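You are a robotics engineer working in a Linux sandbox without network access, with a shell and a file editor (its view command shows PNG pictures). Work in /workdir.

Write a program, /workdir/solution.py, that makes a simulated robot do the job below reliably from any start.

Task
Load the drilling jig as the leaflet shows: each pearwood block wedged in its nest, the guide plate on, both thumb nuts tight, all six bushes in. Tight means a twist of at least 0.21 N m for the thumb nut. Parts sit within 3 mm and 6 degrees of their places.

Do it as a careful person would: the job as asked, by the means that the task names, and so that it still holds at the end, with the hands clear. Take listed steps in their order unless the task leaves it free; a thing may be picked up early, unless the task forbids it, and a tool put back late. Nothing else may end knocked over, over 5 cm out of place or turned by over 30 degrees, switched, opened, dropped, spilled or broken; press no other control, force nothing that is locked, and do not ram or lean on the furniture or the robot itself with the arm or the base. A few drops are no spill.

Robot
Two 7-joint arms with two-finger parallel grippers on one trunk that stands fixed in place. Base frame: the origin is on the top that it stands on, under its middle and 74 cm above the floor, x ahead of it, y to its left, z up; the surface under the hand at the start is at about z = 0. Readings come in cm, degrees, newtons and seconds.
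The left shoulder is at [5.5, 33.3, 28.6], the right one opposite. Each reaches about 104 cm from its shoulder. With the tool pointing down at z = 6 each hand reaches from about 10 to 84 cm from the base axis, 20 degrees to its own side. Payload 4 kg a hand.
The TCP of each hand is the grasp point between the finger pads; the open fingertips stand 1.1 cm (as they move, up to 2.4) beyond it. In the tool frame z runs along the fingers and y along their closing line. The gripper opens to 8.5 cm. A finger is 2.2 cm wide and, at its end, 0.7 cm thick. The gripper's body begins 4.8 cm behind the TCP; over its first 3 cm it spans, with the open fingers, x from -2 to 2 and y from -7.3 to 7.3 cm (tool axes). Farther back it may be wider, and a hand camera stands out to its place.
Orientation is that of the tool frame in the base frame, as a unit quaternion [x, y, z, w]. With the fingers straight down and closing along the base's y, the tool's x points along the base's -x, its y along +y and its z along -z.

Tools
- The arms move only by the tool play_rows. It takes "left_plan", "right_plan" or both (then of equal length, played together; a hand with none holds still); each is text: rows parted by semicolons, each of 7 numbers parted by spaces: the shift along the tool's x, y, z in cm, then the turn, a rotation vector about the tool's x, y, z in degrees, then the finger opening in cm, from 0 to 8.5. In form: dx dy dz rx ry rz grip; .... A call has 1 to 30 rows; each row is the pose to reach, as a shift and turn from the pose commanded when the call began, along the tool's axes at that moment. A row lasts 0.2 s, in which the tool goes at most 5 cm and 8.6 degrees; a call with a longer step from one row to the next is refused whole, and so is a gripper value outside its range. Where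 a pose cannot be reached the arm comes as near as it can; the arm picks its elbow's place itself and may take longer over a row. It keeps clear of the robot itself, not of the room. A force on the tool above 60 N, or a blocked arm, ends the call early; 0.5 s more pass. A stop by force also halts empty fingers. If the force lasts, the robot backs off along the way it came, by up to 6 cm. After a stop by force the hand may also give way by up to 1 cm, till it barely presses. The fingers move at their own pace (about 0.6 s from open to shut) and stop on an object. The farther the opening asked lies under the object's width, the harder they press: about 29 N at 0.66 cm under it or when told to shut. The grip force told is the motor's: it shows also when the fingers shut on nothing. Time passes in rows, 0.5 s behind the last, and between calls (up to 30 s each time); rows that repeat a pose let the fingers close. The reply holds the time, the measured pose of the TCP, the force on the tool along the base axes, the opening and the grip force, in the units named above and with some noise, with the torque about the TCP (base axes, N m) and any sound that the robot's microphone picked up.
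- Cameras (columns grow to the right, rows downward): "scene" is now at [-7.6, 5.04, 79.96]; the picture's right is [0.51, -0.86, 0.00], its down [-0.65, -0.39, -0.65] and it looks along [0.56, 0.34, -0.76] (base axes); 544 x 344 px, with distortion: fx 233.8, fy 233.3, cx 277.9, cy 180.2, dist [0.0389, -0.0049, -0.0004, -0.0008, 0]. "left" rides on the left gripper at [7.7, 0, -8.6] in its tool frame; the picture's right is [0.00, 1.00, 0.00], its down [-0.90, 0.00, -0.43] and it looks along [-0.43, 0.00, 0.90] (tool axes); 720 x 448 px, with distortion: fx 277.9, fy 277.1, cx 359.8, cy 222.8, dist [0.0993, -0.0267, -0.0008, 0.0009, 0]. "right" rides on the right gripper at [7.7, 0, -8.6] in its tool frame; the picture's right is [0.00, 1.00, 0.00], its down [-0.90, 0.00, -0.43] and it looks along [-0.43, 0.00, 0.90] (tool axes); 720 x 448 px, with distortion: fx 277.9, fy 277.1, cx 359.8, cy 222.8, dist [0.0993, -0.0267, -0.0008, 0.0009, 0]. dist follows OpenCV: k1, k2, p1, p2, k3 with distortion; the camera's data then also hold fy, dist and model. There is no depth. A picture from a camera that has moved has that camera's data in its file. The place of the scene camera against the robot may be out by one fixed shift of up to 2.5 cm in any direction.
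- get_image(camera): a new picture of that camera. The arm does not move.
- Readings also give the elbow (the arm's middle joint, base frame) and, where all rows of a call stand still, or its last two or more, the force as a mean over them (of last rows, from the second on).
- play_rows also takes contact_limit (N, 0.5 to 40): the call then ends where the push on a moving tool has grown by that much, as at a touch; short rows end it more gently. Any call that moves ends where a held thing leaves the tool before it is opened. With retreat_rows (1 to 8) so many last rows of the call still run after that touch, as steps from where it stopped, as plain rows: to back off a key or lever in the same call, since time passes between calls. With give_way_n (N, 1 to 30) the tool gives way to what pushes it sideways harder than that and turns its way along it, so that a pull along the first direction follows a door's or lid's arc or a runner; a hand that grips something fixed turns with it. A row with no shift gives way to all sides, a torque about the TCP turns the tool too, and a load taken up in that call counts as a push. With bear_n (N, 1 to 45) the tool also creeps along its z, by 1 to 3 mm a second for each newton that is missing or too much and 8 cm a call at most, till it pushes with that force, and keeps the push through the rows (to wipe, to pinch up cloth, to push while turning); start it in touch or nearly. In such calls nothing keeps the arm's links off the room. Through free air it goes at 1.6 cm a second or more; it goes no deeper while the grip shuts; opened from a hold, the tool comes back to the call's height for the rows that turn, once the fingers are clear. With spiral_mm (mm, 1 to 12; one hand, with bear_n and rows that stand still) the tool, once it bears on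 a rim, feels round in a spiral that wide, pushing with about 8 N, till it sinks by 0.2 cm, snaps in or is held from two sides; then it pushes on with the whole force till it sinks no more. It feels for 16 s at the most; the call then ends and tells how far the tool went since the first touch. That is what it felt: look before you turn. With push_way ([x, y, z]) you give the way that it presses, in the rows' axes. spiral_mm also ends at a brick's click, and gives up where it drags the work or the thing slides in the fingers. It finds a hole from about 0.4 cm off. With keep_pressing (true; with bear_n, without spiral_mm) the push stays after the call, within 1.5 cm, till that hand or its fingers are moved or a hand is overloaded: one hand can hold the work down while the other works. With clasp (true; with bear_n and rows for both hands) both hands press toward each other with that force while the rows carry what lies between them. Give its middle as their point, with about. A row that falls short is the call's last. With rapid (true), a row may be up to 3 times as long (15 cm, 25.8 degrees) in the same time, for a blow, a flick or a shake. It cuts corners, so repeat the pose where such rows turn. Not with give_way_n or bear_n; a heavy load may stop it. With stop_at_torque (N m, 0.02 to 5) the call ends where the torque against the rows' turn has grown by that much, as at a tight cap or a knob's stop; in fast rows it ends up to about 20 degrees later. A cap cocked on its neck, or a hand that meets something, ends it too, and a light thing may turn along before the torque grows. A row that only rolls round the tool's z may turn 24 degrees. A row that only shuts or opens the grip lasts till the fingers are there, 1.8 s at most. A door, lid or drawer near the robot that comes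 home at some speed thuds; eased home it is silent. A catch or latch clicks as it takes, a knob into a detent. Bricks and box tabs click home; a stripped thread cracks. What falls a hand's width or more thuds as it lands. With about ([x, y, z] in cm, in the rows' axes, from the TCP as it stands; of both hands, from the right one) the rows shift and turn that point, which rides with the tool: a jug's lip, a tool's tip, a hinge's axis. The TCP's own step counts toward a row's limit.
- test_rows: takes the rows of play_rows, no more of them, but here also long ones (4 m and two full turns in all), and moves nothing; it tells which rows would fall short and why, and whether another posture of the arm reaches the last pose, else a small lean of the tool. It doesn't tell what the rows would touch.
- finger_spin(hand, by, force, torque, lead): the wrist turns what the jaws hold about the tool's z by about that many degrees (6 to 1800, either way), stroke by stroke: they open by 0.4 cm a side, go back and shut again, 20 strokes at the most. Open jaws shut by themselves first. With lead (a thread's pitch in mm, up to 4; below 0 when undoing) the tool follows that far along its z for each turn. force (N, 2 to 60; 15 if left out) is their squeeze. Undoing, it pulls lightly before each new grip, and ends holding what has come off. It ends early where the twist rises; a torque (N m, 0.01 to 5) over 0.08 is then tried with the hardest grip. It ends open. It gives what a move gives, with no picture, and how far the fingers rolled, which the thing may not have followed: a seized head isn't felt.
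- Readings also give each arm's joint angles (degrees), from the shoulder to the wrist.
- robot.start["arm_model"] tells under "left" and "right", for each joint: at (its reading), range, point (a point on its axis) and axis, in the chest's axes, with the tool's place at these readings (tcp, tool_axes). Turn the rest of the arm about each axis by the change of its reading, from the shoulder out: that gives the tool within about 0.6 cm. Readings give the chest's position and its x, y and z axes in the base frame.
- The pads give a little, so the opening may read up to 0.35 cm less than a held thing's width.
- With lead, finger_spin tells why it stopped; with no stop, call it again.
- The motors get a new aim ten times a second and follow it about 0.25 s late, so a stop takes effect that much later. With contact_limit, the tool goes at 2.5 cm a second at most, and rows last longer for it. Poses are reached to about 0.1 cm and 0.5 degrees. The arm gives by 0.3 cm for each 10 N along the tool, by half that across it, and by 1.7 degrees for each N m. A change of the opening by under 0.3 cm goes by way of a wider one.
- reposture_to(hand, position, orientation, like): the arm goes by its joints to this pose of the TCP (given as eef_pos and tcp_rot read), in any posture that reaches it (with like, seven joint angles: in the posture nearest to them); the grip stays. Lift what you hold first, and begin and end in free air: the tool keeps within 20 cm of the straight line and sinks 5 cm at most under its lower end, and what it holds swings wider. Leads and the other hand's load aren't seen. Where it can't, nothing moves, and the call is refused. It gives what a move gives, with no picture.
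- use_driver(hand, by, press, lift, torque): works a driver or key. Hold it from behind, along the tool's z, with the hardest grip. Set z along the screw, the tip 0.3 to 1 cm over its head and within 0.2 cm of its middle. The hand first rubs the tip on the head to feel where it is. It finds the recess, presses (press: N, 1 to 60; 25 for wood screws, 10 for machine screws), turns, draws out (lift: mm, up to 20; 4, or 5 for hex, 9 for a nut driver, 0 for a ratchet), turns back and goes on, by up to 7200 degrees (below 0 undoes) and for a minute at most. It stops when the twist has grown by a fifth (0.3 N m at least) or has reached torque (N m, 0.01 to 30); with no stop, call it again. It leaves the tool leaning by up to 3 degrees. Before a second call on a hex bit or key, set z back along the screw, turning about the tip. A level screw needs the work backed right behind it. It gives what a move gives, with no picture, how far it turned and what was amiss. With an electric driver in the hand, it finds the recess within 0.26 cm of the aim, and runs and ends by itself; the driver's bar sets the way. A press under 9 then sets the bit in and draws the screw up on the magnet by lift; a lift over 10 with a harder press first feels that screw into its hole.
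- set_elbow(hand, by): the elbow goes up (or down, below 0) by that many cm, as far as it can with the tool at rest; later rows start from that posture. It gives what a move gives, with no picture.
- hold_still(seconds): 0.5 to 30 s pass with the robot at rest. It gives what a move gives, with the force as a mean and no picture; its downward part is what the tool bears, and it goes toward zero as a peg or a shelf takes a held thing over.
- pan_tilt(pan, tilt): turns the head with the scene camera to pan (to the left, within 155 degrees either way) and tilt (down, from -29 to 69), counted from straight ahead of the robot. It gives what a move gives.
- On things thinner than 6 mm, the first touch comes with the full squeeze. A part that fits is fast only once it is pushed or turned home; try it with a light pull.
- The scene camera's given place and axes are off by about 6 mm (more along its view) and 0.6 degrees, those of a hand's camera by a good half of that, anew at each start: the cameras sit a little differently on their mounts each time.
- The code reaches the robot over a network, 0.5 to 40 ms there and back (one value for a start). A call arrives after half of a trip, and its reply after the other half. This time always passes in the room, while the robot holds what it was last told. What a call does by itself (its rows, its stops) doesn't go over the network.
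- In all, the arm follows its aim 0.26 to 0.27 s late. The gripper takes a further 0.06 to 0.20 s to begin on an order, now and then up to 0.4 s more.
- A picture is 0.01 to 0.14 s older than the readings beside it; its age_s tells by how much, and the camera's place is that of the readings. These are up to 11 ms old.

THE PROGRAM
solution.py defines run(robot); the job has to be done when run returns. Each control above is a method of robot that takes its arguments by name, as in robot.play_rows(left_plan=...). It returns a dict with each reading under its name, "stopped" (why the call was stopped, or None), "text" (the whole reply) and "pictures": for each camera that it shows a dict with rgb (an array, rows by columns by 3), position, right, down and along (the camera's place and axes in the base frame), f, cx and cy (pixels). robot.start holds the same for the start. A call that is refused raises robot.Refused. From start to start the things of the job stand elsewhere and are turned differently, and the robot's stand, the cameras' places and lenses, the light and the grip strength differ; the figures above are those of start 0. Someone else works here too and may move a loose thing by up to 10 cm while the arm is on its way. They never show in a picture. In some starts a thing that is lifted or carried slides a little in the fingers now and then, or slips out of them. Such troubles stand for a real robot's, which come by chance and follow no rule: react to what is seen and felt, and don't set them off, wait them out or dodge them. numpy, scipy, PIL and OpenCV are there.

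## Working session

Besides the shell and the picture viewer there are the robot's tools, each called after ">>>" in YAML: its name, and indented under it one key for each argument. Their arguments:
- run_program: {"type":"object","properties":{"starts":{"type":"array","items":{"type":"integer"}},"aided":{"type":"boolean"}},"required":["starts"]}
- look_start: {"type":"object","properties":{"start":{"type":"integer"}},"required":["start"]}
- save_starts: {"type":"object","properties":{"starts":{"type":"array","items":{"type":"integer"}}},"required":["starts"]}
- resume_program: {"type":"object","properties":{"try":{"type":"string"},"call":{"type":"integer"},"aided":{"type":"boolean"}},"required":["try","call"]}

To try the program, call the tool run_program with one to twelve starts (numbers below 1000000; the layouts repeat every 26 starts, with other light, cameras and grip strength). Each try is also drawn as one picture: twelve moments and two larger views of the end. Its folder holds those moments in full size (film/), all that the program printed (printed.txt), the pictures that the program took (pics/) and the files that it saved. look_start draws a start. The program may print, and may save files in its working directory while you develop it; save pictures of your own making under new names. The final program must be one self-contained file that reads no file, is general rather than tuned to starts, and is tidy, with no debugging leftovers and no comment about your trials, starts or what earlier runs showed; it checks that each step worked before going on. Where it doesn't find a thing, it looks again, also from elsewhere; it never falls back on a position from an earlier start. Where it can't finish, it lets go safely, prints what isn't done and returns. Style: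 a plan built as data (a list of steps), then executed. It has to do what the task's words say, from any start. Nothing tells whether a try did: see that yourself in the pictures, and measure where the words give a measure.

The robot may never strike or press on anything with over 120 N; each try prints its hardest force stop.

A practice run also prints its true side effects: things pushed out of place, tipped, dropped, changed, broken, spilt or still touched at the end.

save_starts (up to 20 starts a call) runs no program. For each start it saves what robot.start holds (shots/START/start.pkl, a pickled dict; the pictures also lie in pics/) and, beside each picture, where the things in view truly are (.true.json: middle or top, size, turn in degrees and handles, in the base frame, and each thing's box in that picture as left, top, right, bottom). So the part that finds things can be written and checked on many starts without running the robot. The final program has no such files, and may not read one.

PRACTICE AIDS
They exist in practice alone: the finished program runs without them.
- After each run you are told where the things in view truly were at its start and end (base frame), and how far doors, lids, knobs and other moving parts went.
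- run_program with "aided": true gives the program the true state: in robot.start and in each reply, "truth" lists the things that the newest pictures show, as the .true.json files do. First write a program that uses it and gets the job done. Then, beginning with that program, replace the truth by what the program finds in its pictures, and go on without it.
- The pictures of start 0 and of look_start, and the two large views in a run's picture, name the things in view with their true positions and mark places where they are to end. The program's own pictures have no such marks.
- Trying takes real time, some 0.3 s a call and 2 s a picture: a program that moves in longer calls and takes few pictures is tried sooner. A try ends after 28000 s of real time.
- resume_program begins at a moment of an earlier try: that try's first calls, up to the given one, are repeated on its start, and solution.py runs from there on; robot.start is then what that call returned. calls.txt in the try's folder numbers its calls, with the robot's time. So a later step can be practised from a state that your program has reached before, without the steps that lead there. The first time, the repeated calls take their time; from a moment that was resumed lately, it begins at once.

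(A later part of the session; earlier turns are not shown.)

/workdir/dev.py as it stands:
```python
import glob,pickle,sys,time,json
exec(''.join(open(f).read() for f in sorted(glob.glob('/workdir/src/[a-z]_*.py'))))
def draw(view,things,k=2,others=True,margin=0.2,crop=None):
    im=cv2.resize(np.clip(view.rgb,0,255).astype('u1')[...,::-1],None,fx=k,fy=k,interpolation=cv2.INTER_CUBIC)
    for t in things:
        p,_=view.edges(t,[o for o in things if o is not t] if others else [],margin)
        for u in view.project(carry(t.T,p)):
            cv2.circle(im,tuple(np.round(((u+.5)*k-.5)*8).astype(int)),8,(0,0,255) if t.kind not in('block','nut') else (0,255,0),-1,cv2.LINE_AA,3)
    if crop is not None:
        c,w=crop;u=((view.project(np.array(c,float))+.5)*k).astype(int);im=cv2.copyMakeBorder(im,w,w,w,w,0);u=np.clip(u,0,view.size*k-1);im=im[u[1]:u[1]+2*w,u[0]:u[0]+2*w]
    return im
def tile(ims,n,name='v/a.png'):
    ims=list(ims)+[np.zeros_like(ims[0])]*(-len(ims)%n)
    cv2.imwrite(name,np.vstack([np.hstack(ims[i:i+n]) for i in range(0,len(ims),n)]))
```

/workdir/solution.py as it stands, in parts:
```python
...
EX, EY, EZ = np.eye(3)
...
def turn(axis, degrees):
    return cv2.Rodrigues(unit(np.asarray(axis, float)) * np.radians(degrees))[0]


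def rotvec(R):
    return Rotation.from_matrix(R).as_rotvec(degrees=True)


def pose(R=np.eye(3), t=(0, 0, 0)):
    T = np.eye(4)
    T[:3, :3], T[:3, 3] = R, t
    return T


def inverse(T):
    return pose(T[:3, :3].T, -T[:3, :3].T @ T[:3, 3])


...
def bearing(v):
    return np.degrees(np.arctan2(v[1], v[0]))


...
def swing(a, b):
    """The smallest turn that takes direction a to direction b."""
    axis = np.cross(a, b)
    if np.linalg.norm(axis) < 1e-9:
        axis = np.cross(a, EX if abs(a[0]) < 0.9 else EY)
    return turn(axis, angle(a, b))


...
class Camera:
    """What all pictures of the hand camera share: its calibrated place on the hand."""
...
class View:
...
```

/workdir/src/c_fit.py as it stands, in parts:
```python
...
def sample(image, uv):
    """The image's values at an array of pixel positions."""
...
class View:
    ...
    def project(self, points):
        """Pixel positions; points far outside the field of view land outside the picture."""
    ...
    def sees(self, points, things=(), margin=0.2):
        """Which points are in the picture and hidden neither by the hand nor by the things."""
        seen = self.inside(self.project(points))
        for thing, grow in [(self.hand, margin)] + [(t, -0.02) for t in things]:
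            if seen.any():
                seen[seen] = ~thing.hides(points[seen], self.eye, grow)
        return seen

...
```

```bash
cd /workdir; cat > src/e_arm.py <<'E'
# ---------------------------------------------------------------- the arm

DOWN = np.diag([-1.0, 1.0, -1.0])
WRIST = 31.0                # from the TCP back to the wrist's centre
WRIST_RANGE = (25.0, 66.0)  # how far from the arm's foot the wrist may be
ROLL_RANGE = 140.0          # how far the camera may be turned from facing away from the foot


def tool_axes(facing, lean=0.0):
    """Fingers down with the camera toward the bearing `facing`; a positive lean raises the camera."""
    return turn(EZ, facing + 180) @ DOWN @ turn(EY, lean)


def between(A, B, shift=4.5, degrees=8.0):
    """Evenly spaced poses from A (left out) to B."""
    spin = rotvec(A[:3, :3].T @ B[:3, :3])
    n = int(max(np.linalg.norm(B[:3, 3] - A[:3, 3]) / shift, np.linalg.norm(spin) / degrees) + 0.999) or 1
    return [pose(A[:3, :3] @ cv2.Rodrigues(np.radians(spin) * i / n)[0], A[:3, 3] + (B[:3, 3] - A[:3, 3]) * i / n)
            for i in range(1, n + 1)]


class Arm:
    """One arm, moved in absolute poses."""

    def __init__(self, robot, side):
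        self.robot, self.side, self.camera = robot, side, Camera()
        self.foot = np.array([*robot.start['arm_model'][side]['point'][0][:2], 0.0])
        self.bias, self.grip = np.zeros(3), 8.5
        self.read(robot.start)
        self.bias = View(robot.start['pictures'][side], self.opening, self.camera).tool[:3, 3] - self.T[:3, 3]
        self.read(robot.start)

    def read(self, reply):
        self.reply = reply
        self.T = pose(Rotation.from_quat(reply[self.side + '_tcp_rot']).as_matrix(),
                      np.array(reply[self.side + '_eef_pos']) + self.bias)
        self.force = np.array(reply[self.side + '_contact_force'], float)
        self.opening = reply[self.side + '_opening']
        return reply

    def polar(self, T):
        """The pose as the arm takes it: the wrist's bearing and distance, height, two tilts and roll."""
        wrist = T[:3, 3] - WRIST * T[:3, 2] - self.foot
        local = turn(EZ, -bearing(wrist)) @ T[:3, :3]
        tilt = swing(-EZ, local[:, 2])
        return np.array([bearing(wrist), np.hypot(*wrist[:2]), T[2, 3], *rotvec(tilt)[:2], bearing(tilt.T @ local[:, 0])])

    def unpolar(self, q):
        R = turn(EZ, q[0]) @ cv2.Rodrigues(np.radians([q[3], q[4], 0]))[0] @ tool_axes(q[5])
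        at = self.foot + q[1] * turn(EZ, q[0])[:, 0] + WRIST * R[:, 2]
        return pose(R, (at[0], at[1], q[2]))

    def arc(self, A, B):
        """Poses from A to B (both included) that lead round the arm's foot and keep the wrist unwound."""
        a, b = self.polar(A), self.polar(B)
        n = 2 + int(np.linalg.norm((b - a) / (4, 4, 4, 6, 6, 7)))
        return [self.unpolar(q) for q in np.linspace(a, b, n)]

    def rows(self, poses):
        back = inverse(self.T)
        return '; '.join(' '.join('%.3f' % v for v in (*(back @ T)[:3, 3], *rotvec((back @ T)[:3, :3]), self.grip))
                         for T in poses)

    def play(self, poses, **options):
        """Plays the poses; returns why the robot stopped early, if it did."""
        todo = list(poses)
        while todo:
            rows = [self.T]
            while todo and len(rows) <= 30:
                rows += between(rows[-1], todo.pop(0), 4.9, 8.5)
            todo = rows[31:] + todo
            self.read(self.robot.play_rows(**{self.side + '_plan': self.rows(rows[1:31])}, **options))
            if self.reply['stopped']:
                return self.reply['stopped']
        return None

    def move(self, T, step=4.5, **options):
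        return self.play(between(self.T, T, step), **options)

    def set_grip(self, opening):
        self.grip = float(np.clip(opening, 0, 8.5))
        return self.play([self.T])

    def settle(self, T, within=0.035, degrees=0.25, tries=6):
        """Trims the pose until the readings agree with T."""
        for _ in range(tries):
            if (np.linalg.norm((T[:3, 3] - self.T[:3, 3]) * (1, 1, 0.4)) < within
                    and np.linalg.norm(rotvec(T[:3, :3] @ self.T[:3, :3].T)) < degrees):
                break
            self.move(T)

    def look(self):
        view = View(self.robot.get_image(camera=self.side)['pictures'][self.side], self.opening, self.camera)
        self.T = view.tool
        return view


E
cat > ex6.py <<'E'
import json
# bearing from the foot, TCP distance, height, lean
SURVEY=[(100,24,20,-12),(70,26,20,-5),(40,26,20,0),(10,26,20,0),(-20,26,20,0),(-50,24,20,-10),(-70,22,22,-15),
 (-38,42,20,15),(-18,46,22,25),(2,42,22,20),(22,43,22,20),(42,46,22,20),(62,44,20,10),(85,44,20,10),(85,64,20,20),(68,64,20,20),(52,62,22,20)]
def run(robot):
    A=Arm(robot,'left');B=Arm(robot,'right');tr=[]
    B.move(pose(B.T[:3,:3],(32,-35,35)))
    for az,r,z,lean in SURVEY:
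        T=pose(tool_axes(az,lean),A.foot+r*turn(EZ,az)[:,0]+(0,0,z))
        s=A.play(A.arc(A.T,T)[1:]+[T])
        print(az,r,s,np.round(A.T[:3,3]-T[:3,3],1),np.round(A.reply['left_joint angles']).astype(int),A.reply['left_elbow'][2])
        tr.append(robot.get_image(camera='left').get('truth'))
    json.dump(tr,open('truth.json','w'))
E
cat src/[a-z]_*.py ex6.py > solution.py; python3 -c "
from dev import *
class R: start=pickle.load(open('shots/0/start.pkl','rb'))
A=Arm(R,'left');print(A.polar(A.T));print(np.round(A.unpolar(A.polar(A.T))-A.T,4))
T=pose(tool_axes(30,20)@turn(EX,10),(40,50,5));print(A.polar(T),np.abs(A.unpolar(A.polar(T))-T).max())"
```

```text
[88.44023177 47.57192842 30.57434587  0.          0.         91.55976823]
[[ 0. -0.  0.  0.]
 [-0. -0.  0. -0.]
 [ 0.  0.  0.  0.]
 [ 0.  0.  0.  0.]]
[ 14.43557028  28.55027463   5.          15.14102387 -16.32931038
  17.33204902] 2.220446049250313e-16
```

>>> run_program:
  starts: [0]
  aided: true

```text
start 0: the program ran to its end; ended at 41 s after 35 calls; force stops 0; side effects: none; picture: runs/009_start0/film.png
truly, at the start (base frame, cm): pearwood block middle [27.4, 86.3, 2.3], turned -5.0 degrees; locking wedge middle [25.9, 71.6, 1.2], turned 90.0 degrees; pearwood block middle [42.1, 68.5, 1.3], turned 177.0 degrees; locking wedge middle [25.9, 66.1, 1.3], turned -90.0 degrees; pearwood block middle [38.9, 98.8, 1.3], turned 15.0 degrees; locking wedge middle [36.6, 75.0, 2.0], turned -156.0 degrees; pearwood block middle [20.3, 76.2, 2.3], turned -80.0 degrees; locking wedge middle [37.7, 83.8, 2.0], turned -32.0 degrees; guide plate middle [22.1, 56.0, 1.7], turned -90.0 degrees; small drill bush middle [16.3, 35.4, 1.1], turned 14.0 degrees; small drill bush middle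 [46.9, 50.2, 1.1], turned 132.0 degrees; small drill bush middle [24.9, 51.2, 1.1], turned -13.0 degrees; small drill bush middle [36.4, 24.8, 1.1], turned 59.0 degrees; large drill bush middle [41.7, 49.4, 1.1], turned 103.0 degrees; large drill bush middle [46.4, 54.8, 1.1], turned 164.0 degrees; thumb nut middle [26.0, 34.2, 2.6], turned -89.0 degrees
truly, at the end (base frame, cm): pearwood block middle [27.4, 86.3, 2.3], turned -5.0 degrees; locking wedge middle [25.9, 71.6, 1.2], turned 90.0 degrees; pearwood block middle [42.1, 68.5, 1.3], turned 177.0 degrees; locking wedge middle [25.9, 66.1, 1.3], turned -90.0 degrees; pearwood block middle [38.9, 98.8, 1.3], turned 15.0 degrees; locking wedge middle [36.6, 75.0, 2.0], turned -156.0 degrees; pearwood block middle [20.3, 76.2, 2.3], turned -80.0 degrees; locking wedge middle [37.7, 83.8, 2.0], turned -32.0 degrees; guide plate middle [22.1, 56.0, 1.7], turned -90.0 degrees; small drill bush middle [16.3, 35.4, 1.1], turned 14.0 degrees; large drill bush middle [41.7, 49.4, 1.1], turned 103.0 degrees; large drill bush middle [46.4, 54.8, 1.1], turned 164.0 degrees; thumb nut middle [26.0, 34.2, 2.6], turned -89.0 degrees; thumb nut middle [26.2, 29.0, 2.6], turned -60.0 degrees; leaflet middle [60.2, 59.4, 13.3], turned -91.0 degrees; redheart pipe stem middle [31.6, -38.0, 0.5], turned -5.0 degrees
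100 24 None [-0.  -0.   0.1] [-71   9  33 122  -4  63   7] 70.18
70 26 None [-0.   0.  -0.1] [-53   6  19 124  -2  56   3] 70.17
40 26 None [ 0.   0.1 -0. ] [-36   2   5 127   0  51   0] 70.83
10 26 None [-0.  -0.1 -0. ] [-20   2 -10 127   1  51  -1] 70.67
-20 26 None [0.1 0.  0. ] [ -4   3 -24 126   1  51  -1] 71.15
-50 24 None [-0.  -0.   0.1] [ 14  10 -41 121   6  61  -9] 70.32
-70 22 None [ 0.  -0.   0.1] [ 26  11 -50 118   7  70 -10] 70.14
-38 42 None [0.1 0.1 0. ] [ 12  16 -32 115  15  37 -14] 69.37
-18 46 None [-0.  -0.1 -0.1] [ -2  13 -23 117  13  26 -12] 69.5
2 42 None [-0.1  0.   0.1] [-19   9 -19 118   6  33  -6] 70.02
22 43 None [-0.  -0.1 -0. ] [-30  10 -10 117   4  33  -4] 70.24
42 46 None [-0.1  0.1  0.1] [-43  14  -1 112   0  34   1] 69.33
62 44 None [ 0.1 -0.   0.1] [-58  18   6 108  -2  44   3] 68.66
85 44 None [-0.1 -0.  -0. ] [-73  18  16 108  -7  45   8] 68.67
85 64 None [ 0.1 -0.1  0. ] [-78  36  12  79 -11  46   8] 62.34
68 64 None [ 0.   0.  -0.1] [-63  36   9  79  -8  45   6] 62.25
52 62 None [0.  0.1 0.2] [-49  32   6  82  -5  46   4] 64.16
```

```bash
cd /workdir; cat >> dev.py <<'E'

import os
def load(run,camera=None,opening=8.5):
    camera=camera or Camera();V=[]
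    for f in sorted(glob.glob(run+'/pics/*_left.json'))[1:]:
        p=json.load(open(f));p['rgb']=cv2.imread(f[:-4]+'png')[...,::-1];V.append(View(p,opening,camera))
    return V
def truth(run):
    out=[]
    for l in json.load(open(run+'/truth.json')):
        for t in l or []:
            if not any(t['name']==o['name'] and np.linalg.norm(np.subtract(t['centre'],o['centre']))<.5 for o in out): out.append(t)
    return out
def bgr(v): return np.clip(v.rgb,0,255).astype('u1')[...,::-1]
E
python3 -c "
from dev import *
V=load('runs/009_start0')
tile([cv2.resize(bgr(v),None,fx=.66,fy=.66,interpolation=cv2.INTER_AREA) for v in V],4)
for t in truth('runs/009_start0'):
    if not any(k in t['name'] for k in ('pearwood block','wedge','bush')): print({k:v for k,v in t.items() if k!='box'})
"
```

```text
{'name': 'guide plate', 'centre': [22.1, 56.0, 1.7], 'size': [31.6, 3.8, 1.0], 'yaw': -90.0, 'tilt': 0, 'foot_top_z': [1.2, 2.2]}
{'name': 'thumb nut', 'centre': [26.0, 34.2, 2.6], 'size': [2.8, 2.8, 1.5], 'yaw': -89.0, 'tilt': 0, 'foot_top_z': [1.8, 3.3]}
{'name': 'thumb nut', 'centre': [26.2, 29.0, 2.6], 'size': [2.8, 2.8, 1.5], 'yaw': -60.0, 'tilt': 0, 'foot_top_z': [1.8, 3.3]}
{'name': 'redheart pipe stem', 'centre': [31.6, -38.0, 0.5], 'size': [4.5, 3.4, 2.2], 'yaw': -5.0, 'tilt': 15, 'foot_top_z': [-1.2, 2.1]}
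{'name': 'holly pipe stem', 'centre': [30.9, -31.5, 0.5], 'size': [4.5, 3.4, 2.2], 'yaw': 9.0, 'tilt': 15, 'foot_top_z': [-1.2, 2.1]}
{'name': 'wax cake', 'centre': [22.8, -31.0, 1.5], 'size': [5.0, 7.5, 3.0], 'yaw': -4.0, 'tilt': 0, 'foot_top_z': [0.0, 3.0]}
{'name': 'purpleheart pipe stem', 'centre': [38.9, -31.5, 0.5], 'size': [4.5, 3.4, 2.2], 'yaw': -8.0, 'tilt': 15, 'foot_top_z': [-1.2, 2.1]}
{'name': 'holly pipe bowl', 'centre': [33.5, 19.5, 1.8], 'size': [4.5, 3.4, 3.5], 'yaw': -10.0, 'tilt': 0, 'foot_top_z': [0.0, 3.5]}
{'name': 'purpleheart pipe bowl', 'centre': [24.5, 19.5, 1.8], 'size': [4.5, 3.4, 3.5], 'yaw': 7.0, 'tilt': 0, 'foot_top_z': [0.0, 3.5]}
{'name': 'ebony pipe bowl', 'centre': [23.5, 13.0, 1.8], 'size': [4.5, 3.4, 3.5], 'yaw': 2.0, 'tilt': 0, 'foot_top_z': [0.0, 3.5]}
{'name': 'square dish', 'centre': [25.3, 1.5, 0.8], 'size': [12.5, 10.5, 1.6], 'yaw': -88.0, 'tilt': 0, 'foot_top_z': [0.0, 1.6]}
{'name': 'boxwood pipe bowl', 'centre': [32.0, 13.0, 1.8], 'size': [4.5, 3.4, 3.5], 'yaw': -6.0, 'tilt': 0, 'foot_top_z': [0.0, 3.5]}
{'name': 'leaflet', 'centre': [60.4, -9.0, 13.3], 'size': [42.0, 19.3, 26.5], 'yaw': -90.0, 'tilt': 0, 'foot_top_z': [0.0, 26.5]}
{'name': 'leaflet', 'centre': [60.2, 59.4, 13.3], 'size': [42.0, 19.3, 26.5], 'yaw': -91.0, 'tilt': 0, 'foot_top_z': [0.0, 26.5]}
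```

View /workdir/v/a.png

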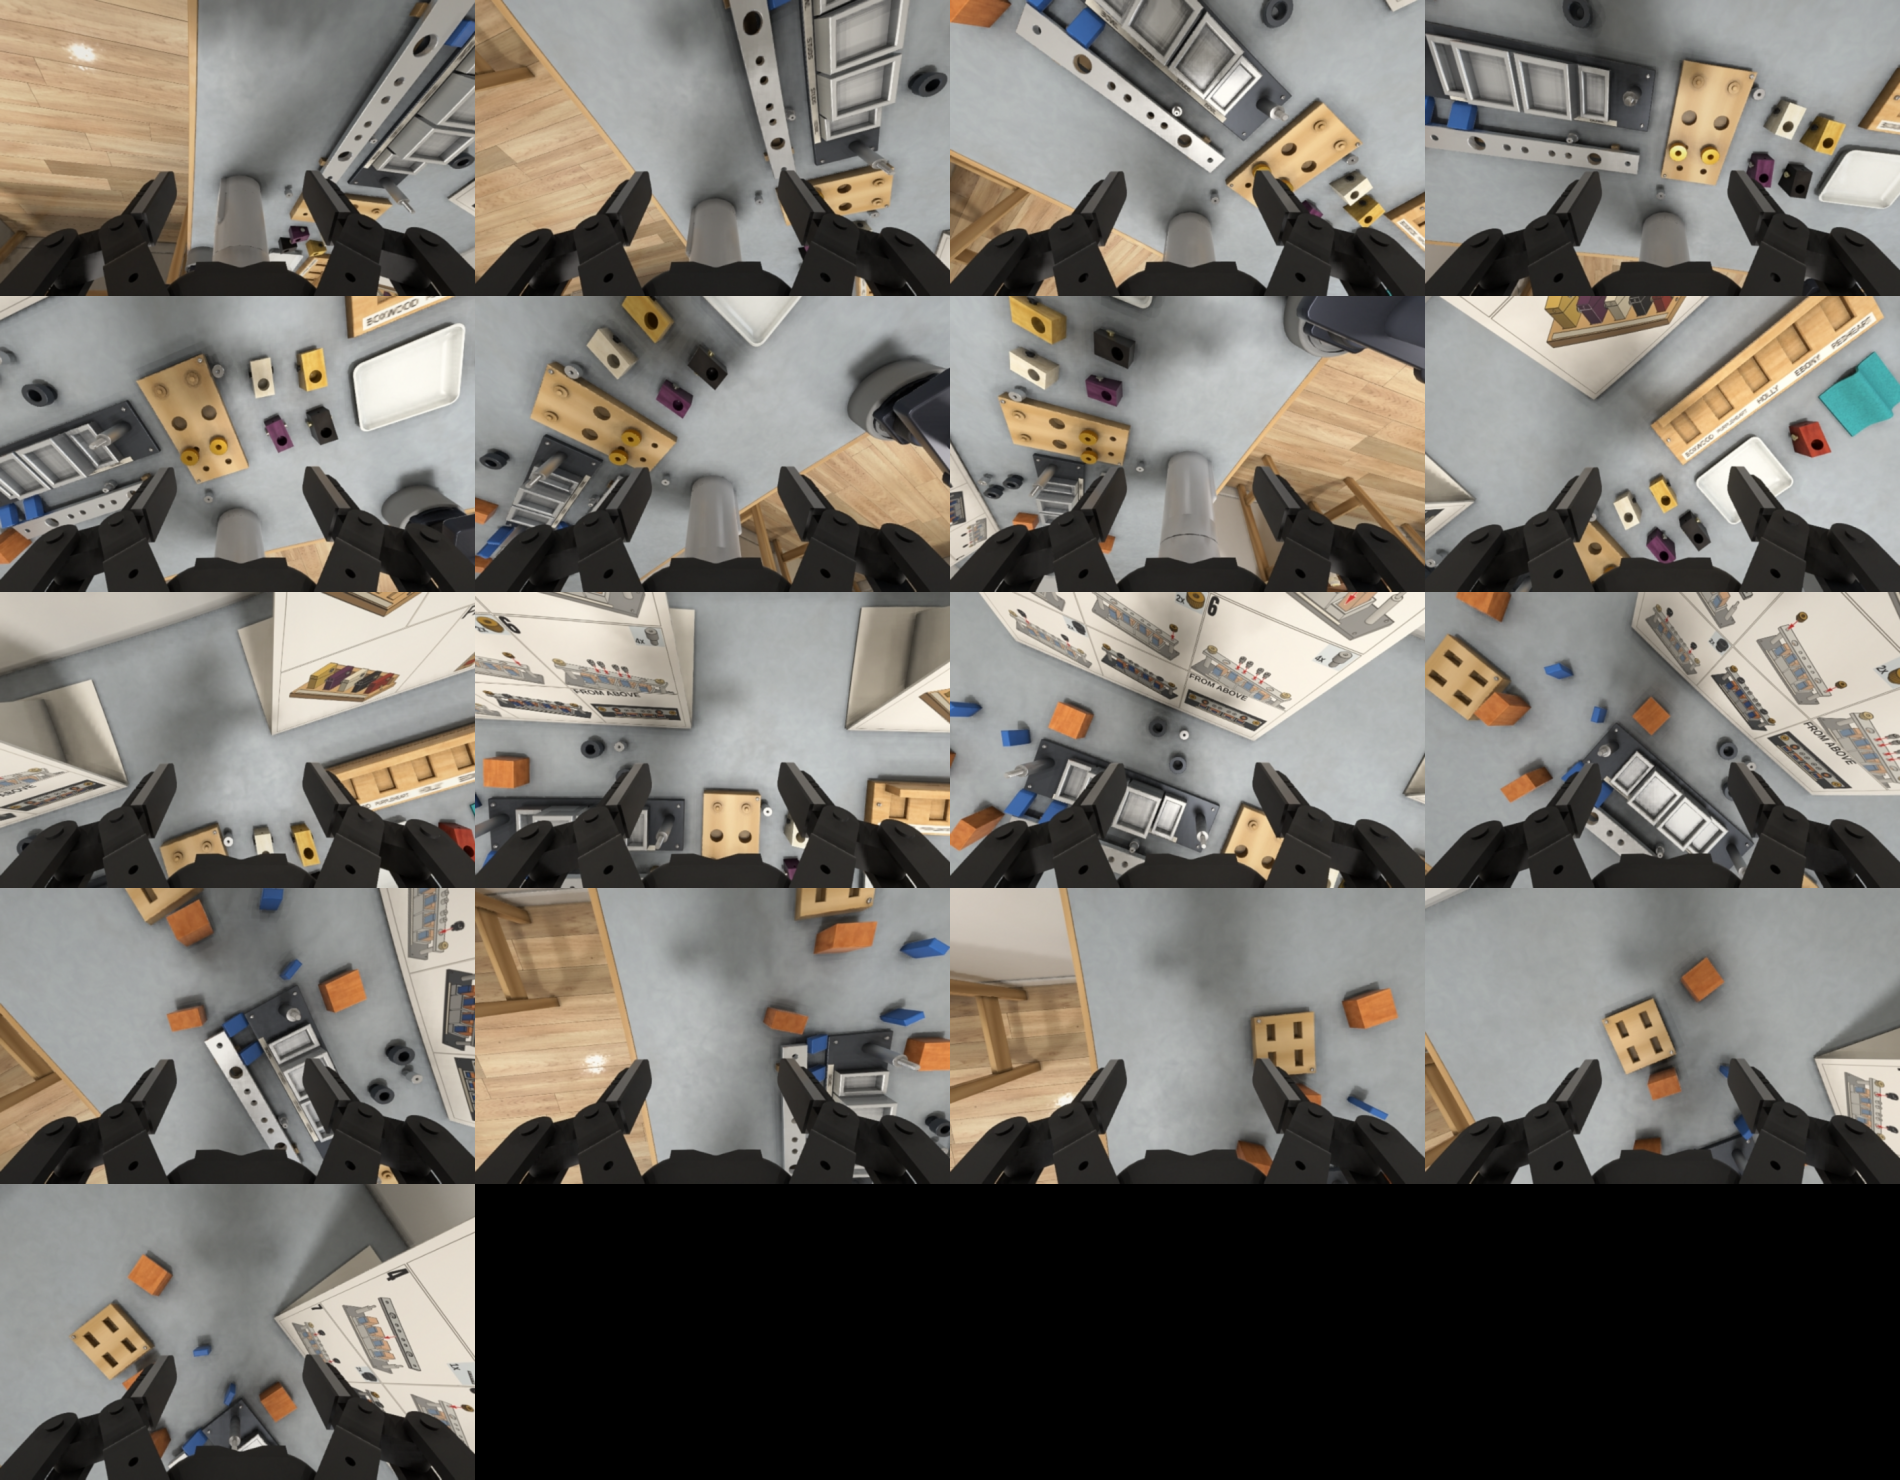

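```bash
cd /workdir; cat > ex6.py <<'E'
import json
SURVEY=[(95,22,17,-10),(65,24,17,0),(38,26,17,5),(12,26,17,5),(-16,26,17,5),(-45,22,17,-8),
 (-35,38,17,15),(-18,46,19,22),(0,40,18,15),(20,42,18,15),(40,44,18,15),(62,42,17,12),(85,42,17,12),(84,62,17,18),(66,62,17,18),(50,60,19,18)]
def run(robot):
    A=Arm(robot,'left');B=Arm(robot,'right');tr=[]
    B.move(pose(B.T[:3,:3],(32,-35,35)))
    for az,r,z,lean in SURVEY:
        T=pose(tool_axes(az,lean),A.foot+r*turn(EZ,az)[:,0]+(0,0,z))
        s=A.play(A.arc(A.T,T)[1:]+[T])
        if s:print(az,r,s)
        tr.append(robot.get_image(camera='left').get('truth'))
    json.dump(tr,open('truth.json','w'))
E
cat src/[a-z]_*.py ex6.py > solution.py
```

```text
(no output)
```

>>> run_program:
  starts: [0,1,2,8,11,12,13,15,19,24]
  aided: true

```text
start 0: the program ran to its end; ended at 37 s after 33 calls; force stops 0; side effects: none; picture: runs/010_start0/film.png
truly, at the start (base frame, cm): pearwood block middle [27.4, 86.3, 2.3], turned -5.0 degrees; locking wedge middle [25.9, 71.6, 1.2], turned 90.0 degrees; pearwood block middle [42.1, 68.5, 1.3], turned 177.0 degrees; locking wedge middle [25.9, 66.1, 1.3], turned -90.0 degrees; pearwood block middle [38.9, 98.8, 1.3], turned 15.0 degrees; locking wedge middle [36.6, 75.0, 2.0], turned -156.0 degrees; pearwood block middle [20.3, 76.2, 2.3], turned -80.0 degrees; locking wedge middle [37.7, 83.8, 2.0], turned -32.0 degrees; guide plate middle [22.1, 56.0, 1.7], turned -90.0 degrees; small drill bush middle [16.3, 35.4, 1.1], turned 14.0 degrees; small drill bush middle [46.9, 50.2, 1.1], turned 132.0 degrees; small drill bush middle [24.9, 51.2, 1.1], turned -13.0 degrees; small drill bush middle [36.4, 24.8, 1.1], turned 59.0 degrees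; large drill bush middle [41.7, 49.4, 1.1], turned 103.0 degrees; large drill bush middle [46.4, 54.8, 1.1], turned 164.0 degrees; thumb nut middle [26.0, 34.2, 2.6], turned -89.0 degrees
truly, at the end (base frame, cm): pearwood block middle [27.4, 86.3, 2.3], turned -5.0 degrees; locking wedge middle [25.9, 71.6, 1.2], turned 90.0 degrees; pearwood block middle [42.1, 68.5, 1.3], turned 177.0 degrees; locking wedge middle [25.9, 66.1, 1.3], turned -90.0 degrees; pearwood block middle [38.9, 98.8, 1.3], turned 15.0 degrees; locking wedge middle [36.6, 75.0, 2.0], turned -156.0 degrees; pearwood block middle [20.3, 76.2, 2.3], turned -80.0 degrees; locking wedge middle [37.7, 83.8, 2.0], turned -32.0 degrees; guide plate middle [22.1, 56.0, 1.7], turned -90.0 degrees; small drill bush middle [16.3, 35.4, 1.1], turned 14.0 degrees; large drill bush middle [41.7, 49.4, 1.1], turned 103.0 degrees; large drill bush middle [46.4, 54.8, 1.1], turned 164.0 degrees; thumb nut middle [26.0, 34.2, 2.6], turned -89.0 degrees; thumb nut middle [26.2, 29.0, 2.6], turned -60.0 degrees; leaflet middle [60.2, 59.4, 13.3], turned -91.0 degrees; redheart pipe stem middle [31.6, -38.0, 0.5], turned -5.0 degrees

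start 1: the program ran to its end; ended at 36 s after 33 calls; force stops 0; side effects: none; picture: runs/010_start1/film.png
truly, at the start (base frame, cm): pearwood block middle [21.6, 74.1, 2.3], turned -9.0 degrees; locking wedge middle [46.2, 61.7, 2.0], turned -36.0 degrees; pearwood block middle [48.2, 72.0, 1.3], turned 9.0 degrees; locking wedge middle [48.3, 80.5, 2.0], turned -52.0 degrees; pearwood block middle [14.6, 78.8, 1.3], turned 152.0 degrees; locking wedge middle [25.9, 63.1, 1.2], turned 34.0 degrees; pearwood block middle [38.9, 66.7, 2.3], turned -66.0 degrees; locking wedge middle [26.7, 76.0, 2.0], turned 82.0 degrees; guide plate middle [22.1, 46.0, 1.7], turned -90.0 degrees; small drill bush middle [41.3, 33.7, 1.1], turned 138.0 degrees; small drill bush middle [27.8, 40.5, 1.9], turned 136.0 degrees; small drill bush middle [24.5, 28.5, 0.8], turned -180.0 degrees; small drill bush middle [14.5, 22.0, 1.1], turned -165.0 degrees; large drill bush middle [16.0, 42.5, 1.1], turned -161.0 degrees; large drill bush middle [9.8, 43.2, 1.1], turned 99.0 degrees; thumb nut middle [36.7, 23.5, 3.0], turned -90.0 degrees
truly, at the end (base frame, cm): pearwood block middle [21.6, 74.1, 2.3], turned -9.0 degrees; locking wedge middle [46.2, 61.7, 2.0], turned -36.0 degrees; pearwood block middle [48.2, 72.0, 1.3], turned 9.0 degrees; locking wedge middle [48.3, 80.5, 2.0], turned -52.0 degrees; pearwood block middle [14.6, 78.8, 1.3], turned 152.0 degrees; locking wedge middle [25.9, 63.1, 1.2], turned 34.0 degrees; pearwood block middle [38.9, 66.7, 2.3], turned -66.0 degrees; locking wedge middle [26.7, 76.0, 2.0], turned 82.0 degrees; guide plate middle [22.1, 46.0, 1.7], turned -90.0 degrees; small drill bush middle [41.3, 33.7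, 1.1], turned 138.0 degrees; small drill bush middle [27.8, 40.5, 1.9], turned 136.0 degrees; small drill bush middle [24.5, 28.5, 0.8], turned -180.0 degrees; small drill bush middle [14.5, 22.0, 1.1], turned -165.0 degrees; thumb nut middle [36.7, 23.5, 3.0], turned -90.0 degrees; thumb nut middle [36.7, 18.5, 3.0], turned -90.0 degrees; holly pipe stem middle [30.9, -41.5, 0.5], turned 9.0 degrees

start 2: the program ran to its end; ended at 36 s after 33 calls; force stops 0; side effects: none; picture: runs/010_start2/film.png
truly, at the start (base frame, cm): pearwood block middle [9.5, 68.5, 2.3], turned -29.0 degrees; locking wedge middle [21.3, 69.2, 2.0], turned -142.0 degrees; pearwood block middle [9.2, 78.3, 1.3], turned -19.0 degrees; locking wedge middle [30.9, 66.6, 2.0], turned 148.0 degrees; pearwood block middle [28.8, 99.0, 1.3], turned 42.0 degrees; locking wedge middle [17.5, 67.8, 2.0], turned -108.0 degrees; pearwood block middle [38.2, 66.9, 2.3], turned -69.0 degrees; locking wedge middle [32.9, 78.2, 2.0], turned -158.0 degrees; guide plate middle [22.1, 46.0, 1.7], turned -90.0 degrees; small drill bush middle [13.2, 57.6, 1.1], turned 76.0 degrees; small drill bush middle [21.0, 27.2, 1.1], turned 167.0 degrees; small drill bush middle [11.4, 44.4, 1.1], turned -93.0 degrees; small drill bush middle [41.7, 27.8, 1.1], turned -1.0 degrees; large drill bush middle [40.1, 58.7, 1.1], turned -75.0 degrees; large drill bush middle [29.7, 30.1, 1.9], turned -52.0 degrees; thumb nut middle [36.7, 23.5, 3.0], turned -90.0 degrees
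truly, at the end (base frame, cm): pearwood block middle [9.5, 68.5, 2.3], turned -29.0 degrees; locking wedge middle [21.3, 69.2, 2.0], turned -142.0 degrees; pearwood block middle [9.2, 78.3, 1.3], turned -19.0 degrees; locking wedge middle [30.9, 66.6, 2.0], turned 148.0 degrees; pearwood block middle [28.8, 99.0, 1.3], turned 42.0 degrees; pearwood block middle [38.2, 66.9, 2.3], turned -69.0 degrees; locking wedge middle [32.9, 78.2, 2.0], turned -158.0 degrees; guide plate middle [22.1, 46.0, 1.7], turned -90.0 degrees; small drill bush middle [21.0, 27.2, 1.1], turned 167.0 degrees; small drill bush middle [41.7, 27.8, 1.1], turned -1.0 degrees; large drill bush middle [40.1, 58.7, 1.1], turned -75.0 degrees; large drill bush middle [29.7, 30.1, 1.9], turned -52.0 degrees; thumb nut middle [36.7, 23.5, 3.0], turned -90.0 degrees; thumb nut middle [36.7, 18.5, 3.0], turned -90.0 degrees; leaflet middle [54.9, 52.0, 13.3], turned -94.0 degrees; holly pipe stem middle [30.9, -41.5, 0.5], turned 9.0 degrees

start 8: the program ran to its end; ended at 40 s after 34 calls; force stops 0; side effects: none; picture: runs/010_start8/film.png
truly, at the start (base frame, cm): pearwood block middle [11.4, 63.7, 2.3], turned -21.0 degrees; locking wedge middle [40.0, 86.8, 2.0], turned 1.0 degrees; pearwood block middle [7.1, 70.6, 1.3], turned 50.0 degrees; locking wedge middle [29.0, 68.5, 2.0], turned 77.0 degrees; pearwood block middle [36.5, 95.5, 1.3], turned -89.0 degrees; locking wedge middle [20.8, 74.6, 2.0], turned -108.0 degrees; pearwood block middle [24.2, 68.1, 2.3], turned -60.0 degrees; locking wedge middle [44.8, 57.9, 2.0], turned -82.0 degrees; guide plate middle [22.1, 46.0, 1.7], turned -90.0 degrees; small drill bush middle [23.0, 27.0, 1.1],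 turned 148.0 degrees; small drill bush middle [31.9, 32.4, 1.9], turned -164.0 degrees; small drill bush middle [18.3, 21.5, 1.1], turned -30.0 degrees; small drill bush middle [44.0, 50.2, 1.1], turned 106.0 degrees; large drill bush middle [43.2, 35.1, 1.1], turned 56.0 degrees; large drill bush middle [44.4, 28.5, 1.1], turned 132.0 degrees; thumb nut middle [31.4, 23.6, 2.1], turned -104.0 degrees
truly, at the end (base frame, cm): pearwood block middle [11.4, 63.7, 2.3], turned -21.0 degrees; locking wedge middle [40.0, 86.8, 2.0], turned 1.0 degrees; pearwood block middle [7.1, 70.6, 1.3], turned 50.0 degrees; locking wedge middle [29.0, 68.5, 2.0], turned 77.0 degrees; pearwood block middle [36.5, 95.5, 1.3], turned -89.0 degrees; locking wedge middle [20.8, 74.6, 2.0], turned -108.0 degrees; pearwood block middle [24.2, 68.1, 2.3], turned -60.0 degrees; locking wedge middle [44.8, 57.9, 2.0], turned -82.0 degrees; guide plate middle [22.1, 46.0, 1.7], turned -90.0 degrees; small drill bush middle [23.0, 27.0, 1.1], turned 148.0 degrees; small drill bush middle [31.9, 32.4, 1.9], turned -164.0 degrees; small drill bush middle [18.3, 21.5, 1.1], turned -30.0 degrees; large drill bush middle [43.2, 35.1, 1.1], turned 56.0 degrees; large drill bush middle [44.4, 28.5, 1.1], turned 132.0 degrees; thumb nut middle [31.4, 23.6, 2.1], turned -104.0 degrees; thumb nut middle [37.0, 17.1, 2.8], turned -97.0 degrees

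start 11: the program ran to its end; ended at 38 s after 33 calls; force stops 0; side effects: none; picture: runs/010_start11/film.png
truly, at the start (base frame, cm): pearwood block middle [22.0, 78.3, 2.3], turned 12.0 degrees; locking wedge middle [9.1, 90.6, 2.0], turned 159.0 degrees; pearwood block middle [36.5, 84.2, 1.3], turned -65.0 degrees; locking wedge middle [25.9, 57.6, 1.3], turned 90.0 degrees; pearwood block middle [43.1, 61.2, 1.3], turned 153.0 degrees; locking wedge middle [18.6, 91.1, 2.0], turned 42.0 degrees; pearwood block middle [43.1, 76.5, 2.3], turned -27.0 degrees; locking wedge middle [43.2, 93.5, 2.0], turned -59.0 degrees; guide plate middle [22.1, 56.0, 1.7], turned -90.0 degrees; small drill bush middle [26.5, 41.2, 1.1], turned -93.0 degrees; small drill bush middle [44.6, 43.5, 1.1], turned 67.0 degrees; small drill bush middle [42.8, 67.3, 1.1], turned 36.0 degrees; small drill bush middle [38.3, 53.8, 1.1], turned -78.0 degrees; large drill bush middle [36.8, 41.3, 1.9], turned -170.0 degrees; large drill bush middle [13.1, 22.3, 1.1], turned 14.0 degrees; thumb nut middle [36.8, 33.5, 3.0], turned -107.0 degrees
truly, at the end (base frame, cm): pearwood block middle [22.0, 78.3, 2.3], turned 12.0 degrees; locking wedge middle [9.1, 90.6, 2.0], turned 159.0 degrees; pearwood block middle [36.5, 84.2, 1.3], turned -65.0 degrees; locking wedge middle [25.9, 57.6, 1.3], turned 90.0 degrees; pearwood block middle [43.1, 61.2, 1.3], turned 153.0 degrees; locking wedge middle [18.6, 91.1, 2.0], turned 42.0 degrees; pearwood block middle [43.1, 76.5, 2.3], turned -27.0 degrees; locking wedge middle [43.2, 93.5, 2.0], turned -59.0 degrees; guide plate middle [22.1, 56.0, 1.7], turned -90.0 degrees; small drill bush middle [26.5,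 41.2, 1.1], turned -93.0 degrees; small drill bush middle [42.8, 67.3, 1.1], turned 36.0 degrees; small drill bush middle [38.3, 53.8, 1.1], turned -78.0 degrees; large drill bush middle [36.8, 41.3, 1.9], turned -170.0 degrees; large drill bush middle [13.1, 22.3, 1.1], turned 14.0 degrees; thumb nut middle [36.8, 33.5, 3.0], turned -107.0 degrees; thumb nut middle [26.6, 29.7, 2.6], turned -125.0 degrees

start 12: the program ran to its end; ended at 37 s after 33 calls; force stops 0; side effects: none; picture: runs/010_start12/film.png
truly, at the start (base frame, cm): pearwood block middle [18.2, 75.1, 2.3], turned -43.0 degrees; locking wedge middle [45.5, 59.6, 2.0], turned -41.0 degrees; pearwood block middle [11.2, 83.2, 1.3], turned -76.0 degrees; locking wedge middle [32.3, 83.6, 2.0], turned 150.0 degrees; pearwood block middle [10.7, 65.0, 1.3], turned -33.0 degrees; locking wedge middle [23.5, 68.1, 2.0], turned -14.0 degrees; pearwood block middle [40.5, 66.0, 2.3], turned -21.0 degrees; guide plate middle [22.1, 46.0, 1.7], turned -90.0 degrees; small drill bush middle [46.0, 48.4, 1.1], turned 154.0 degrees; small drill bush middle [46.7, 28.9, 1.1], turned -73.0 degrees; small drill bush middle [16.5, 31.0, 1.1], turned -82.0 degrees; small drill bush middle [50.8, 19.3, 1.1], turned 173.0 degrees; large drill bush middle [34.6, 28.2, 1.3], turned -4.0 degrees; large drill bush middle [15.6, 44.0, 1.1], turned -27.0 degrees; thumb nut middle [34.9, 23.6, 2.6], turned -87.0 degrees; thumb nut middle [36.7, 18.5, 3.0], turned -90.0 degrees
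truly, at the end (base frame, cm): pearwood block middle [18.2, 75.1, 2.3], turned -43.0 degrees; locking wedge middle [45.5, 59.6, 2.0], turned -41.0 degrees; pearwood block middle [11.2, 83.2, 1.3], turned -76.0 degrees; locking wedge middle [32.3, 83.6, 2.0], turned 150.0 degrees; pearwood block middle [10.7, 65.0, 1.3], turned -33.0 degrees; locking wedge middle [23.5, 68.1, 2.0], turned -14.0 degrees; pearwood block middle [40.5, 66.0, 2.3], turned -21.0 degrees; locking wedge middle [36.1, 90.4, 2.0], turned -75.0 degrees; guide plate middle [22.1, 46.0, 1.7], turned -90.0 degrees; small drill bush middle [46.0, 48.4, 1.1], turned 154.0 degrees; small drill bush middle [46.7, 28.9, 1.1], turned -73.0 degrees; small drill bush middle [16.5, 31.0, 1.1], turned -82.0 degrees; small drill bush middle [50.8, 19.3, 1.1], turned 173.0 degrees; large drill bush middle [34.6, 28.2, 1.3], turned -4.0 degrees; thumb nut middle [34.9, 23.6, 2.6], turned -87.0 degrees; thumb nut middle [36.7, 18.5, 3.0], turned -90.0 degrees

start 13: the program ran to its end; ended at 41 s after 34 calls; force stops 0; side effects: none; picture: runs/010_start13/film.png
truly, at the start (base frame, cm): pearwood block middle [15.4, 73.7, 2.3], turned 20.0 degrees; locking wedge middle [9.5, 81.0, 2.0], turned -155.0 degrees; pearwood block middle [40.1, 72.3, 1.3], turned -8.0 degrees; pearwood block middle [45.1, 86.1, 1.3], turned 73.0 degrees; locking wedge middle [37.1, 92.5, 2.0], turned 12.0 degrees; pearwood block middle [41.1, 66.3, 2.3], turned -67.0 degrees; locking wedge middle [43.0, 59.1, 2.0], turned 145.0 degrees; guide plate middle [22.1, 46.0, 1.7], turned -90.0 degrees; small drill bush middle [26.7, 28.3, 0.8], turned 180.0 degrees; small drill bush middle [40.2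, 30.2, 1.1], turned -164.0 degrees; small drill bush middle [46.7, 18.6, 1.1], turned -8.0 degrees; small drill bush middle [41.1, 19.3, 1.1], turned -58.0 degrees; large drill bush middle [4.9, 18.6, 1.1], turned -16.0 degrees; large drill bush middle [15.9, 33.6, 1.1], turned 146.0 degrees; thumb nut middle [36.7, 23.5, 3.0], turned -90.0 degrees; thumb nut middle [31.7, 18.3, 2.2], turned -81.0 degrees
truly, at the end (base frame, cm): pearwood block middle [15.4, 73.7, 2.3], turned 20.0 degrees; locking wedge middle [9.5, 81.0, 2.0], turned -155.0 degrees; pearwood block middle [40.1, 72.3, 1.3], turned -8.0 degrees; pearwood block middle [45.1, 86.1, 1.3], turned 73.0 degrees; locking wedge middle [37.1, 92.5, 2.0], turned 12.0 degrees; pearwood block middle [41.1, 66.3, 2.3], turned -67.0 degrees; locking wedge middle [43.0, 59.1, 2.0], turned 145.0 degrees; guide plate middle [22.1, 46.0, 1.7], turned -90.0 degrees; small drill bush middle [26.7, 28.3, 0.8], turned 180.0 degrees; small drill bush middle [40.2, 30.2, 1.1], turned -164.0 degrees; small drill bush middle [46.7, 18.6, 1.1], turned -8.0 degrees; small drill bush middle [41.1, 19.3, 1.1], turned -58.0 degrees; large drill bush middle [4.9, 18.6, 1.1], turned -16.0 degrees; large drill bush middle [15.9, 33.6, 1.1], turned 146.0 degrees; thumb nut middle [36.7, 23.5, 3.0], turned -90.0 degrees; thumb nut middle [31.7, 18.3, 2.2], turned -81.0 degrees

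start 15: the program ran to its end; ended at 40 s after 34 calls; force stops 0; side effects: none; picture: runs/010_start15/film.png
truly, at the start (base frame, cm): pearwood block middle [35.6, 84.1, 2.3], turned 29.0 degrees; locking wedge middle [5.6, 63.7, 2.0], turned 101.0 degrees; pearwood block middle [41.8, 58.8, 1.3], turned 101.0 degrees; locking wedge middle [11.2, 83.4, 2.0], turned -116.0 degrees; pearwood block middle [14.0, 98.6, 1.3], turned 78.0 degrees; locking wedge middle [32.3, 63.2, 2.8], turned -31.0 degrees; pearwood block middle [22.3, 74.0, 2.3], turned -39.0 degrees; locking wedge middle [30.1, 67.1, 2.8], turned 121.0 degrees; guide plate middle [22.1, 51.0, 1.7], turned -90.0 degrees; small drill bush middle [14.4, 17.8, 1.1], turned -123.0 degrees; small drill bush middle [26.4, 47.0, 1.1], turned 45.0 degrees; small drill bush middle [24.9, 18.5, 0.8], turned -1.0 degrees; small drill bush middle [40.2, 45.3, 1.1], turned 70.0 degrees; large drill bush middle [31.1, 38.5, 1.9], turned 153.0 degrees; large drill bush middle [42.9, 39.6, 1.1], turned -76.0 degrees; thumb nut middle [36.7, 28.5, 3.0], turned -90.0 degrees
truly, at the end (base frame, cm): pearwood block middle [35.6, 84.1, 2.3], turned 29.0 degrees; locking wedge middle [5.6, 63.7, 2.0], turned 101.0 degrees; pearwood block middle [41.8, 58.8, 1.3], turned 101.0 degrees; locking wedge middle [11.2, 83.4, 2.0], turned -116.0 degrees; pearwood block middle [14.0, 98.6, 1.3], turned 78.0 degrees; locking wedge middle [32.3, 63.2, 2.8], turned -31.0 degrees; pearwood block middle [22.3, 74.0, 2.3], turned -39.0 degrees; locking wedge middle [30.1, 67.1, 2.8], turned 121.0 degrees; guide plate middle [22.1, 51.0, 1.7], turned -90.0 degrees; small drill bush middle [14.4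, 17.8, 1.1], turned -123.0 degrees; small drill bush middle [26.4, 47.0, 1.1], turned 45.0 degrees; small drill bush middle [24.9, 18.5, 0.8], turned -1.0 degrees; large drill bush middle [31.1, 38.5, 1.9], turned 153.0 degrees; large drill bush middle [42.9, 39.6, 1.1], turned -76.0 degrees; thumb nut middle [36.7, 28.5, 3.0], turned -90.0 degrees; thumb nut middle [28.6, 24.8, 2.6], turned -73.0 degrees

start 19: the program ran to its end; ended at 37 s after 33 calls; force stops 0; side effects: none; picture: runs/010_start19/film.png
truly, at the start (base frame, cm): pearwood block middle [13.0, 62.1, 2.3], turned 10.0 degrees; locking wedge middle [36.2, 72.6, 2.0], turned 97.0 degrees; pearwood block middle [47.7, 76.1, 1.3], turned -9.0 degrees; locking wedge middle [36.5, 89.3, 2.0], turned -78.0 degrees; pearwood block middle [15.8, 69.6, 1.3], turned 56.0 degrees; locking wedge middle [31.3, 66.2, 0.5], turned 155.0 degrees; pearwood block middle [43.0, 58.6, 2.3], turned -34.0 degrees; locking wedge middle [41.4, 73.9, 2.0], turned 134.0 degrees; guide plate middle [22.1, 46.0, 1.7], turned -90.0 degrees; small drill bush middle [32.0, 33.7, 1.9], turned 108.0 degrees; small drill bush middle [10.5, 47.2, 1.1], turned -86.0 degrees; small drill bush middle [49.4, 15.0, 1.1], turned 112.0 degrees; small drill bush middle [22.0, 13.9, 0.8], turned 179.0 degrees; large drill bush middle [44.0, 30.2, 1.1], turned -70.0 degrees; large drill bush middle [16.7, 21.3, 1.1], turned 158.0 degrees; thumb nut middle [31.5, 18.8, 2.3], turned -97.0 degrees
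truly, at the end (base frame, cm): pearwood block middle [13.0, 62.1, 2.3], turned 10.0 degrees; locking wedge middle [36.2, 72.6, 2.0], turned 97.0 degrees; pearwood block middle [47.7, 76.1, 1.3], turned -9.0 degrees; locking wedge middle [36.5, 89.3, 2.0], turned -78.0 degrees; pearwood block middle [15.8, 69.6, 1.3], turned 56.0 degrees; locking wedge middle [31.3, 66.2, 0.5], turned 155.0 degrees; pearwood block middle [43.0, 58.6, 2.3], turned -34.0 degrees; locking wedge middle [41.4, 73.9, 2.0], turned 134.0 degrees; guide plate middle [22.1, 46.0, 1.7], turned -90.0 degrees; small drill bush middle [32.0, 33.7, 1.9], turned 108.0 degrees; small drill bush middle [49.4, 15.0, 1.1], turned 112.0 degrees; small drill bush middle [22.0, 13.9, 0.8], turned 179.0 degrees; large drill bush middle [44.0, 30.2, 1.1], turned -70.0 degrees; large drill bush middle [16.7, 21.3, 1.1], turned 158.0 degrees; thumb nut middle [31.5, 18.8, 2.3], turned -97.0 degrees; thumb nut middle [26.6, 21.0, 2.6], turned -94.0 degrees

start 24: the program ran to its end; ended at 37 s after 33 calls; force stops 0; side effects: none; picture: runs/010_start24/film.png
truly, at the start (base frame, cm): pearwood block middle [35.5, 74.2, 2.3], turned -27.0 degrees; locking wedge middle [43.8, 80.1, 2.0], turned -121.0 degrees; pearwood block middle [5.5, 62.1, 1.3], turned -72.0 degrees; locking wedge middle [5.7, 80.9, 2.0], turned 100.0 degrees; pearwood block middle [17.7, 89.0, 1.3], turned -152.0 degrees; locking wedge middle [34.6, 69.3, 2.0], turned 162.0 degrees; pearwood block middle [16.5, 67.0, 2.3], turned -49.0 degrees; locking wedge middle [6.6, 47.8, 2.0], turned 146.0 degrees; guide plate middle [22.1, 46.0, 1.7], turned -90.0 degrees; small drill bush middle [38.5, 35.6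, 0.8], turned 92.0 degrees; small drill bush middle [41.5, 35.4, 1.1], turned -158.0 degrees; small drill bush middle [41.8, 23.1, 1.1], turned -58.0 degrees; small drill bush middle [54.7, 14.5, 1.1], turned 96.0 degrees; large drill bush middle [14.4, 20.3, 1.1], turned -28.0 degrees; large drill bush middle [51.5, 20.0, 1.1], turned -17.0 degrees; thumb nut middle [23.6, 23.0, 2.6], turned -102.0 degrees
truly, at the end (base frame, cm): pearwood block middle [35.5, 74.2, 2.3], turned -27.0 degrees; locking wedge middle [43.8, 80.1, 2.0], turned -121.0 degrees; pearwood block middle [5.5, 62.1, 1.3], turned -72.0 degrees; locking wedge middle [5.7, 80.9, 2.0], turned 100.0 degrees; pearwood block middle [17.7, 89.0, 1.3], turned -152.0 degrees; locking wedge middle [34.6, 69.3, 2.0], turned 162.0 degrees; guide plate middle [22.1, 46.0, 1.7], turned -90.0 degrees; small drill bush middle [54.7, 14.5, 1.1], turned 96.0 degrees; large drill bush middle [14.4, 20.3, 1.1], turned -28.0 degrees; large drill bush middle [51.5, 20.0, 1.1], turned -17.0 degrees; thumb nut middle [23.6, 23.0, 2.6], turned -102.0 degrees; thumb nut middle [36.7, 18.4, 3.0], turned -90.0 degrees; holly pipe stem middle [30.9, -41.5, 0.5], turned 9.0 degrees; wax cake middle [22.8, -41.0, 1.5], turned -4.0 degrees; purpleheart pipe stem middle [38.9, -41.5, 0.5], turned -8.0 degrees; leaflet middle [58.4, 48.1, 13.3], turned -80.0 degrees
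```

```bash
cd /workdir; cat > t2.py <<'E'
from dev import *
def ortho(V,z=0,res=.15):
    xs=np.arange(66,-4,-res);ys=np.arange(112,-6,-res)
    P=np.stack([*np.meshgrid(xs,ys,indexing='ij'),np.full((len(xs),len(ys)),z)],-1)
    best=np.full(P.shape[:2],1e9);im=np.zeros(P.shape,'f4');cnt=np.zeros(P.shape[:2])
    for v in V:
        sub=P[::6,::6];ok=v.sees(sub.reshape(-1,3),margin=.5).reshape(sub.shape[:2])
        ok=cv2.erode(cv2.resize(ok.astype('u1'),P.shape[1::-1],interpolation=0),np.ones((7,7)))>0
        d=np.where(ok,np.linalg.norm(P-v.eye,axis=2),1e9);m=d<best;best[m]=d[m];cnt+=ok
        im[m]=sample(v.rgb,v.project(P[m]))
    return im.astype('u1')[...,::-1],cnt
ims=[]
for s in sys.argv[1:]:
    r=f'runs/010_start{s}';V=load(r);im,cnt=ortho(V);ims.append(im)
    print(s,[(t['centre'],t['yaw']) for t in truth(r) if t['name']=='leaflet'])
ims.append(cv2.applyColorMap((cnt*30).astype('u1'),cv2.COLORMAP_JET))
tile(ims,2)
E
python3 t2.py 1 2 8 15 24
```

```text
1 [([62.2, 47.4, 13.3], -90.0), ([60.4, -19.0, 13.3], -90.0)]
2 [([54.9, 52.0, 13.3], -94.0), ([60.4, -19.0, 13.3], -90.0)]
8 []
15 []
24 [([58.4, 48.1, 13.3], -80.0)]
```

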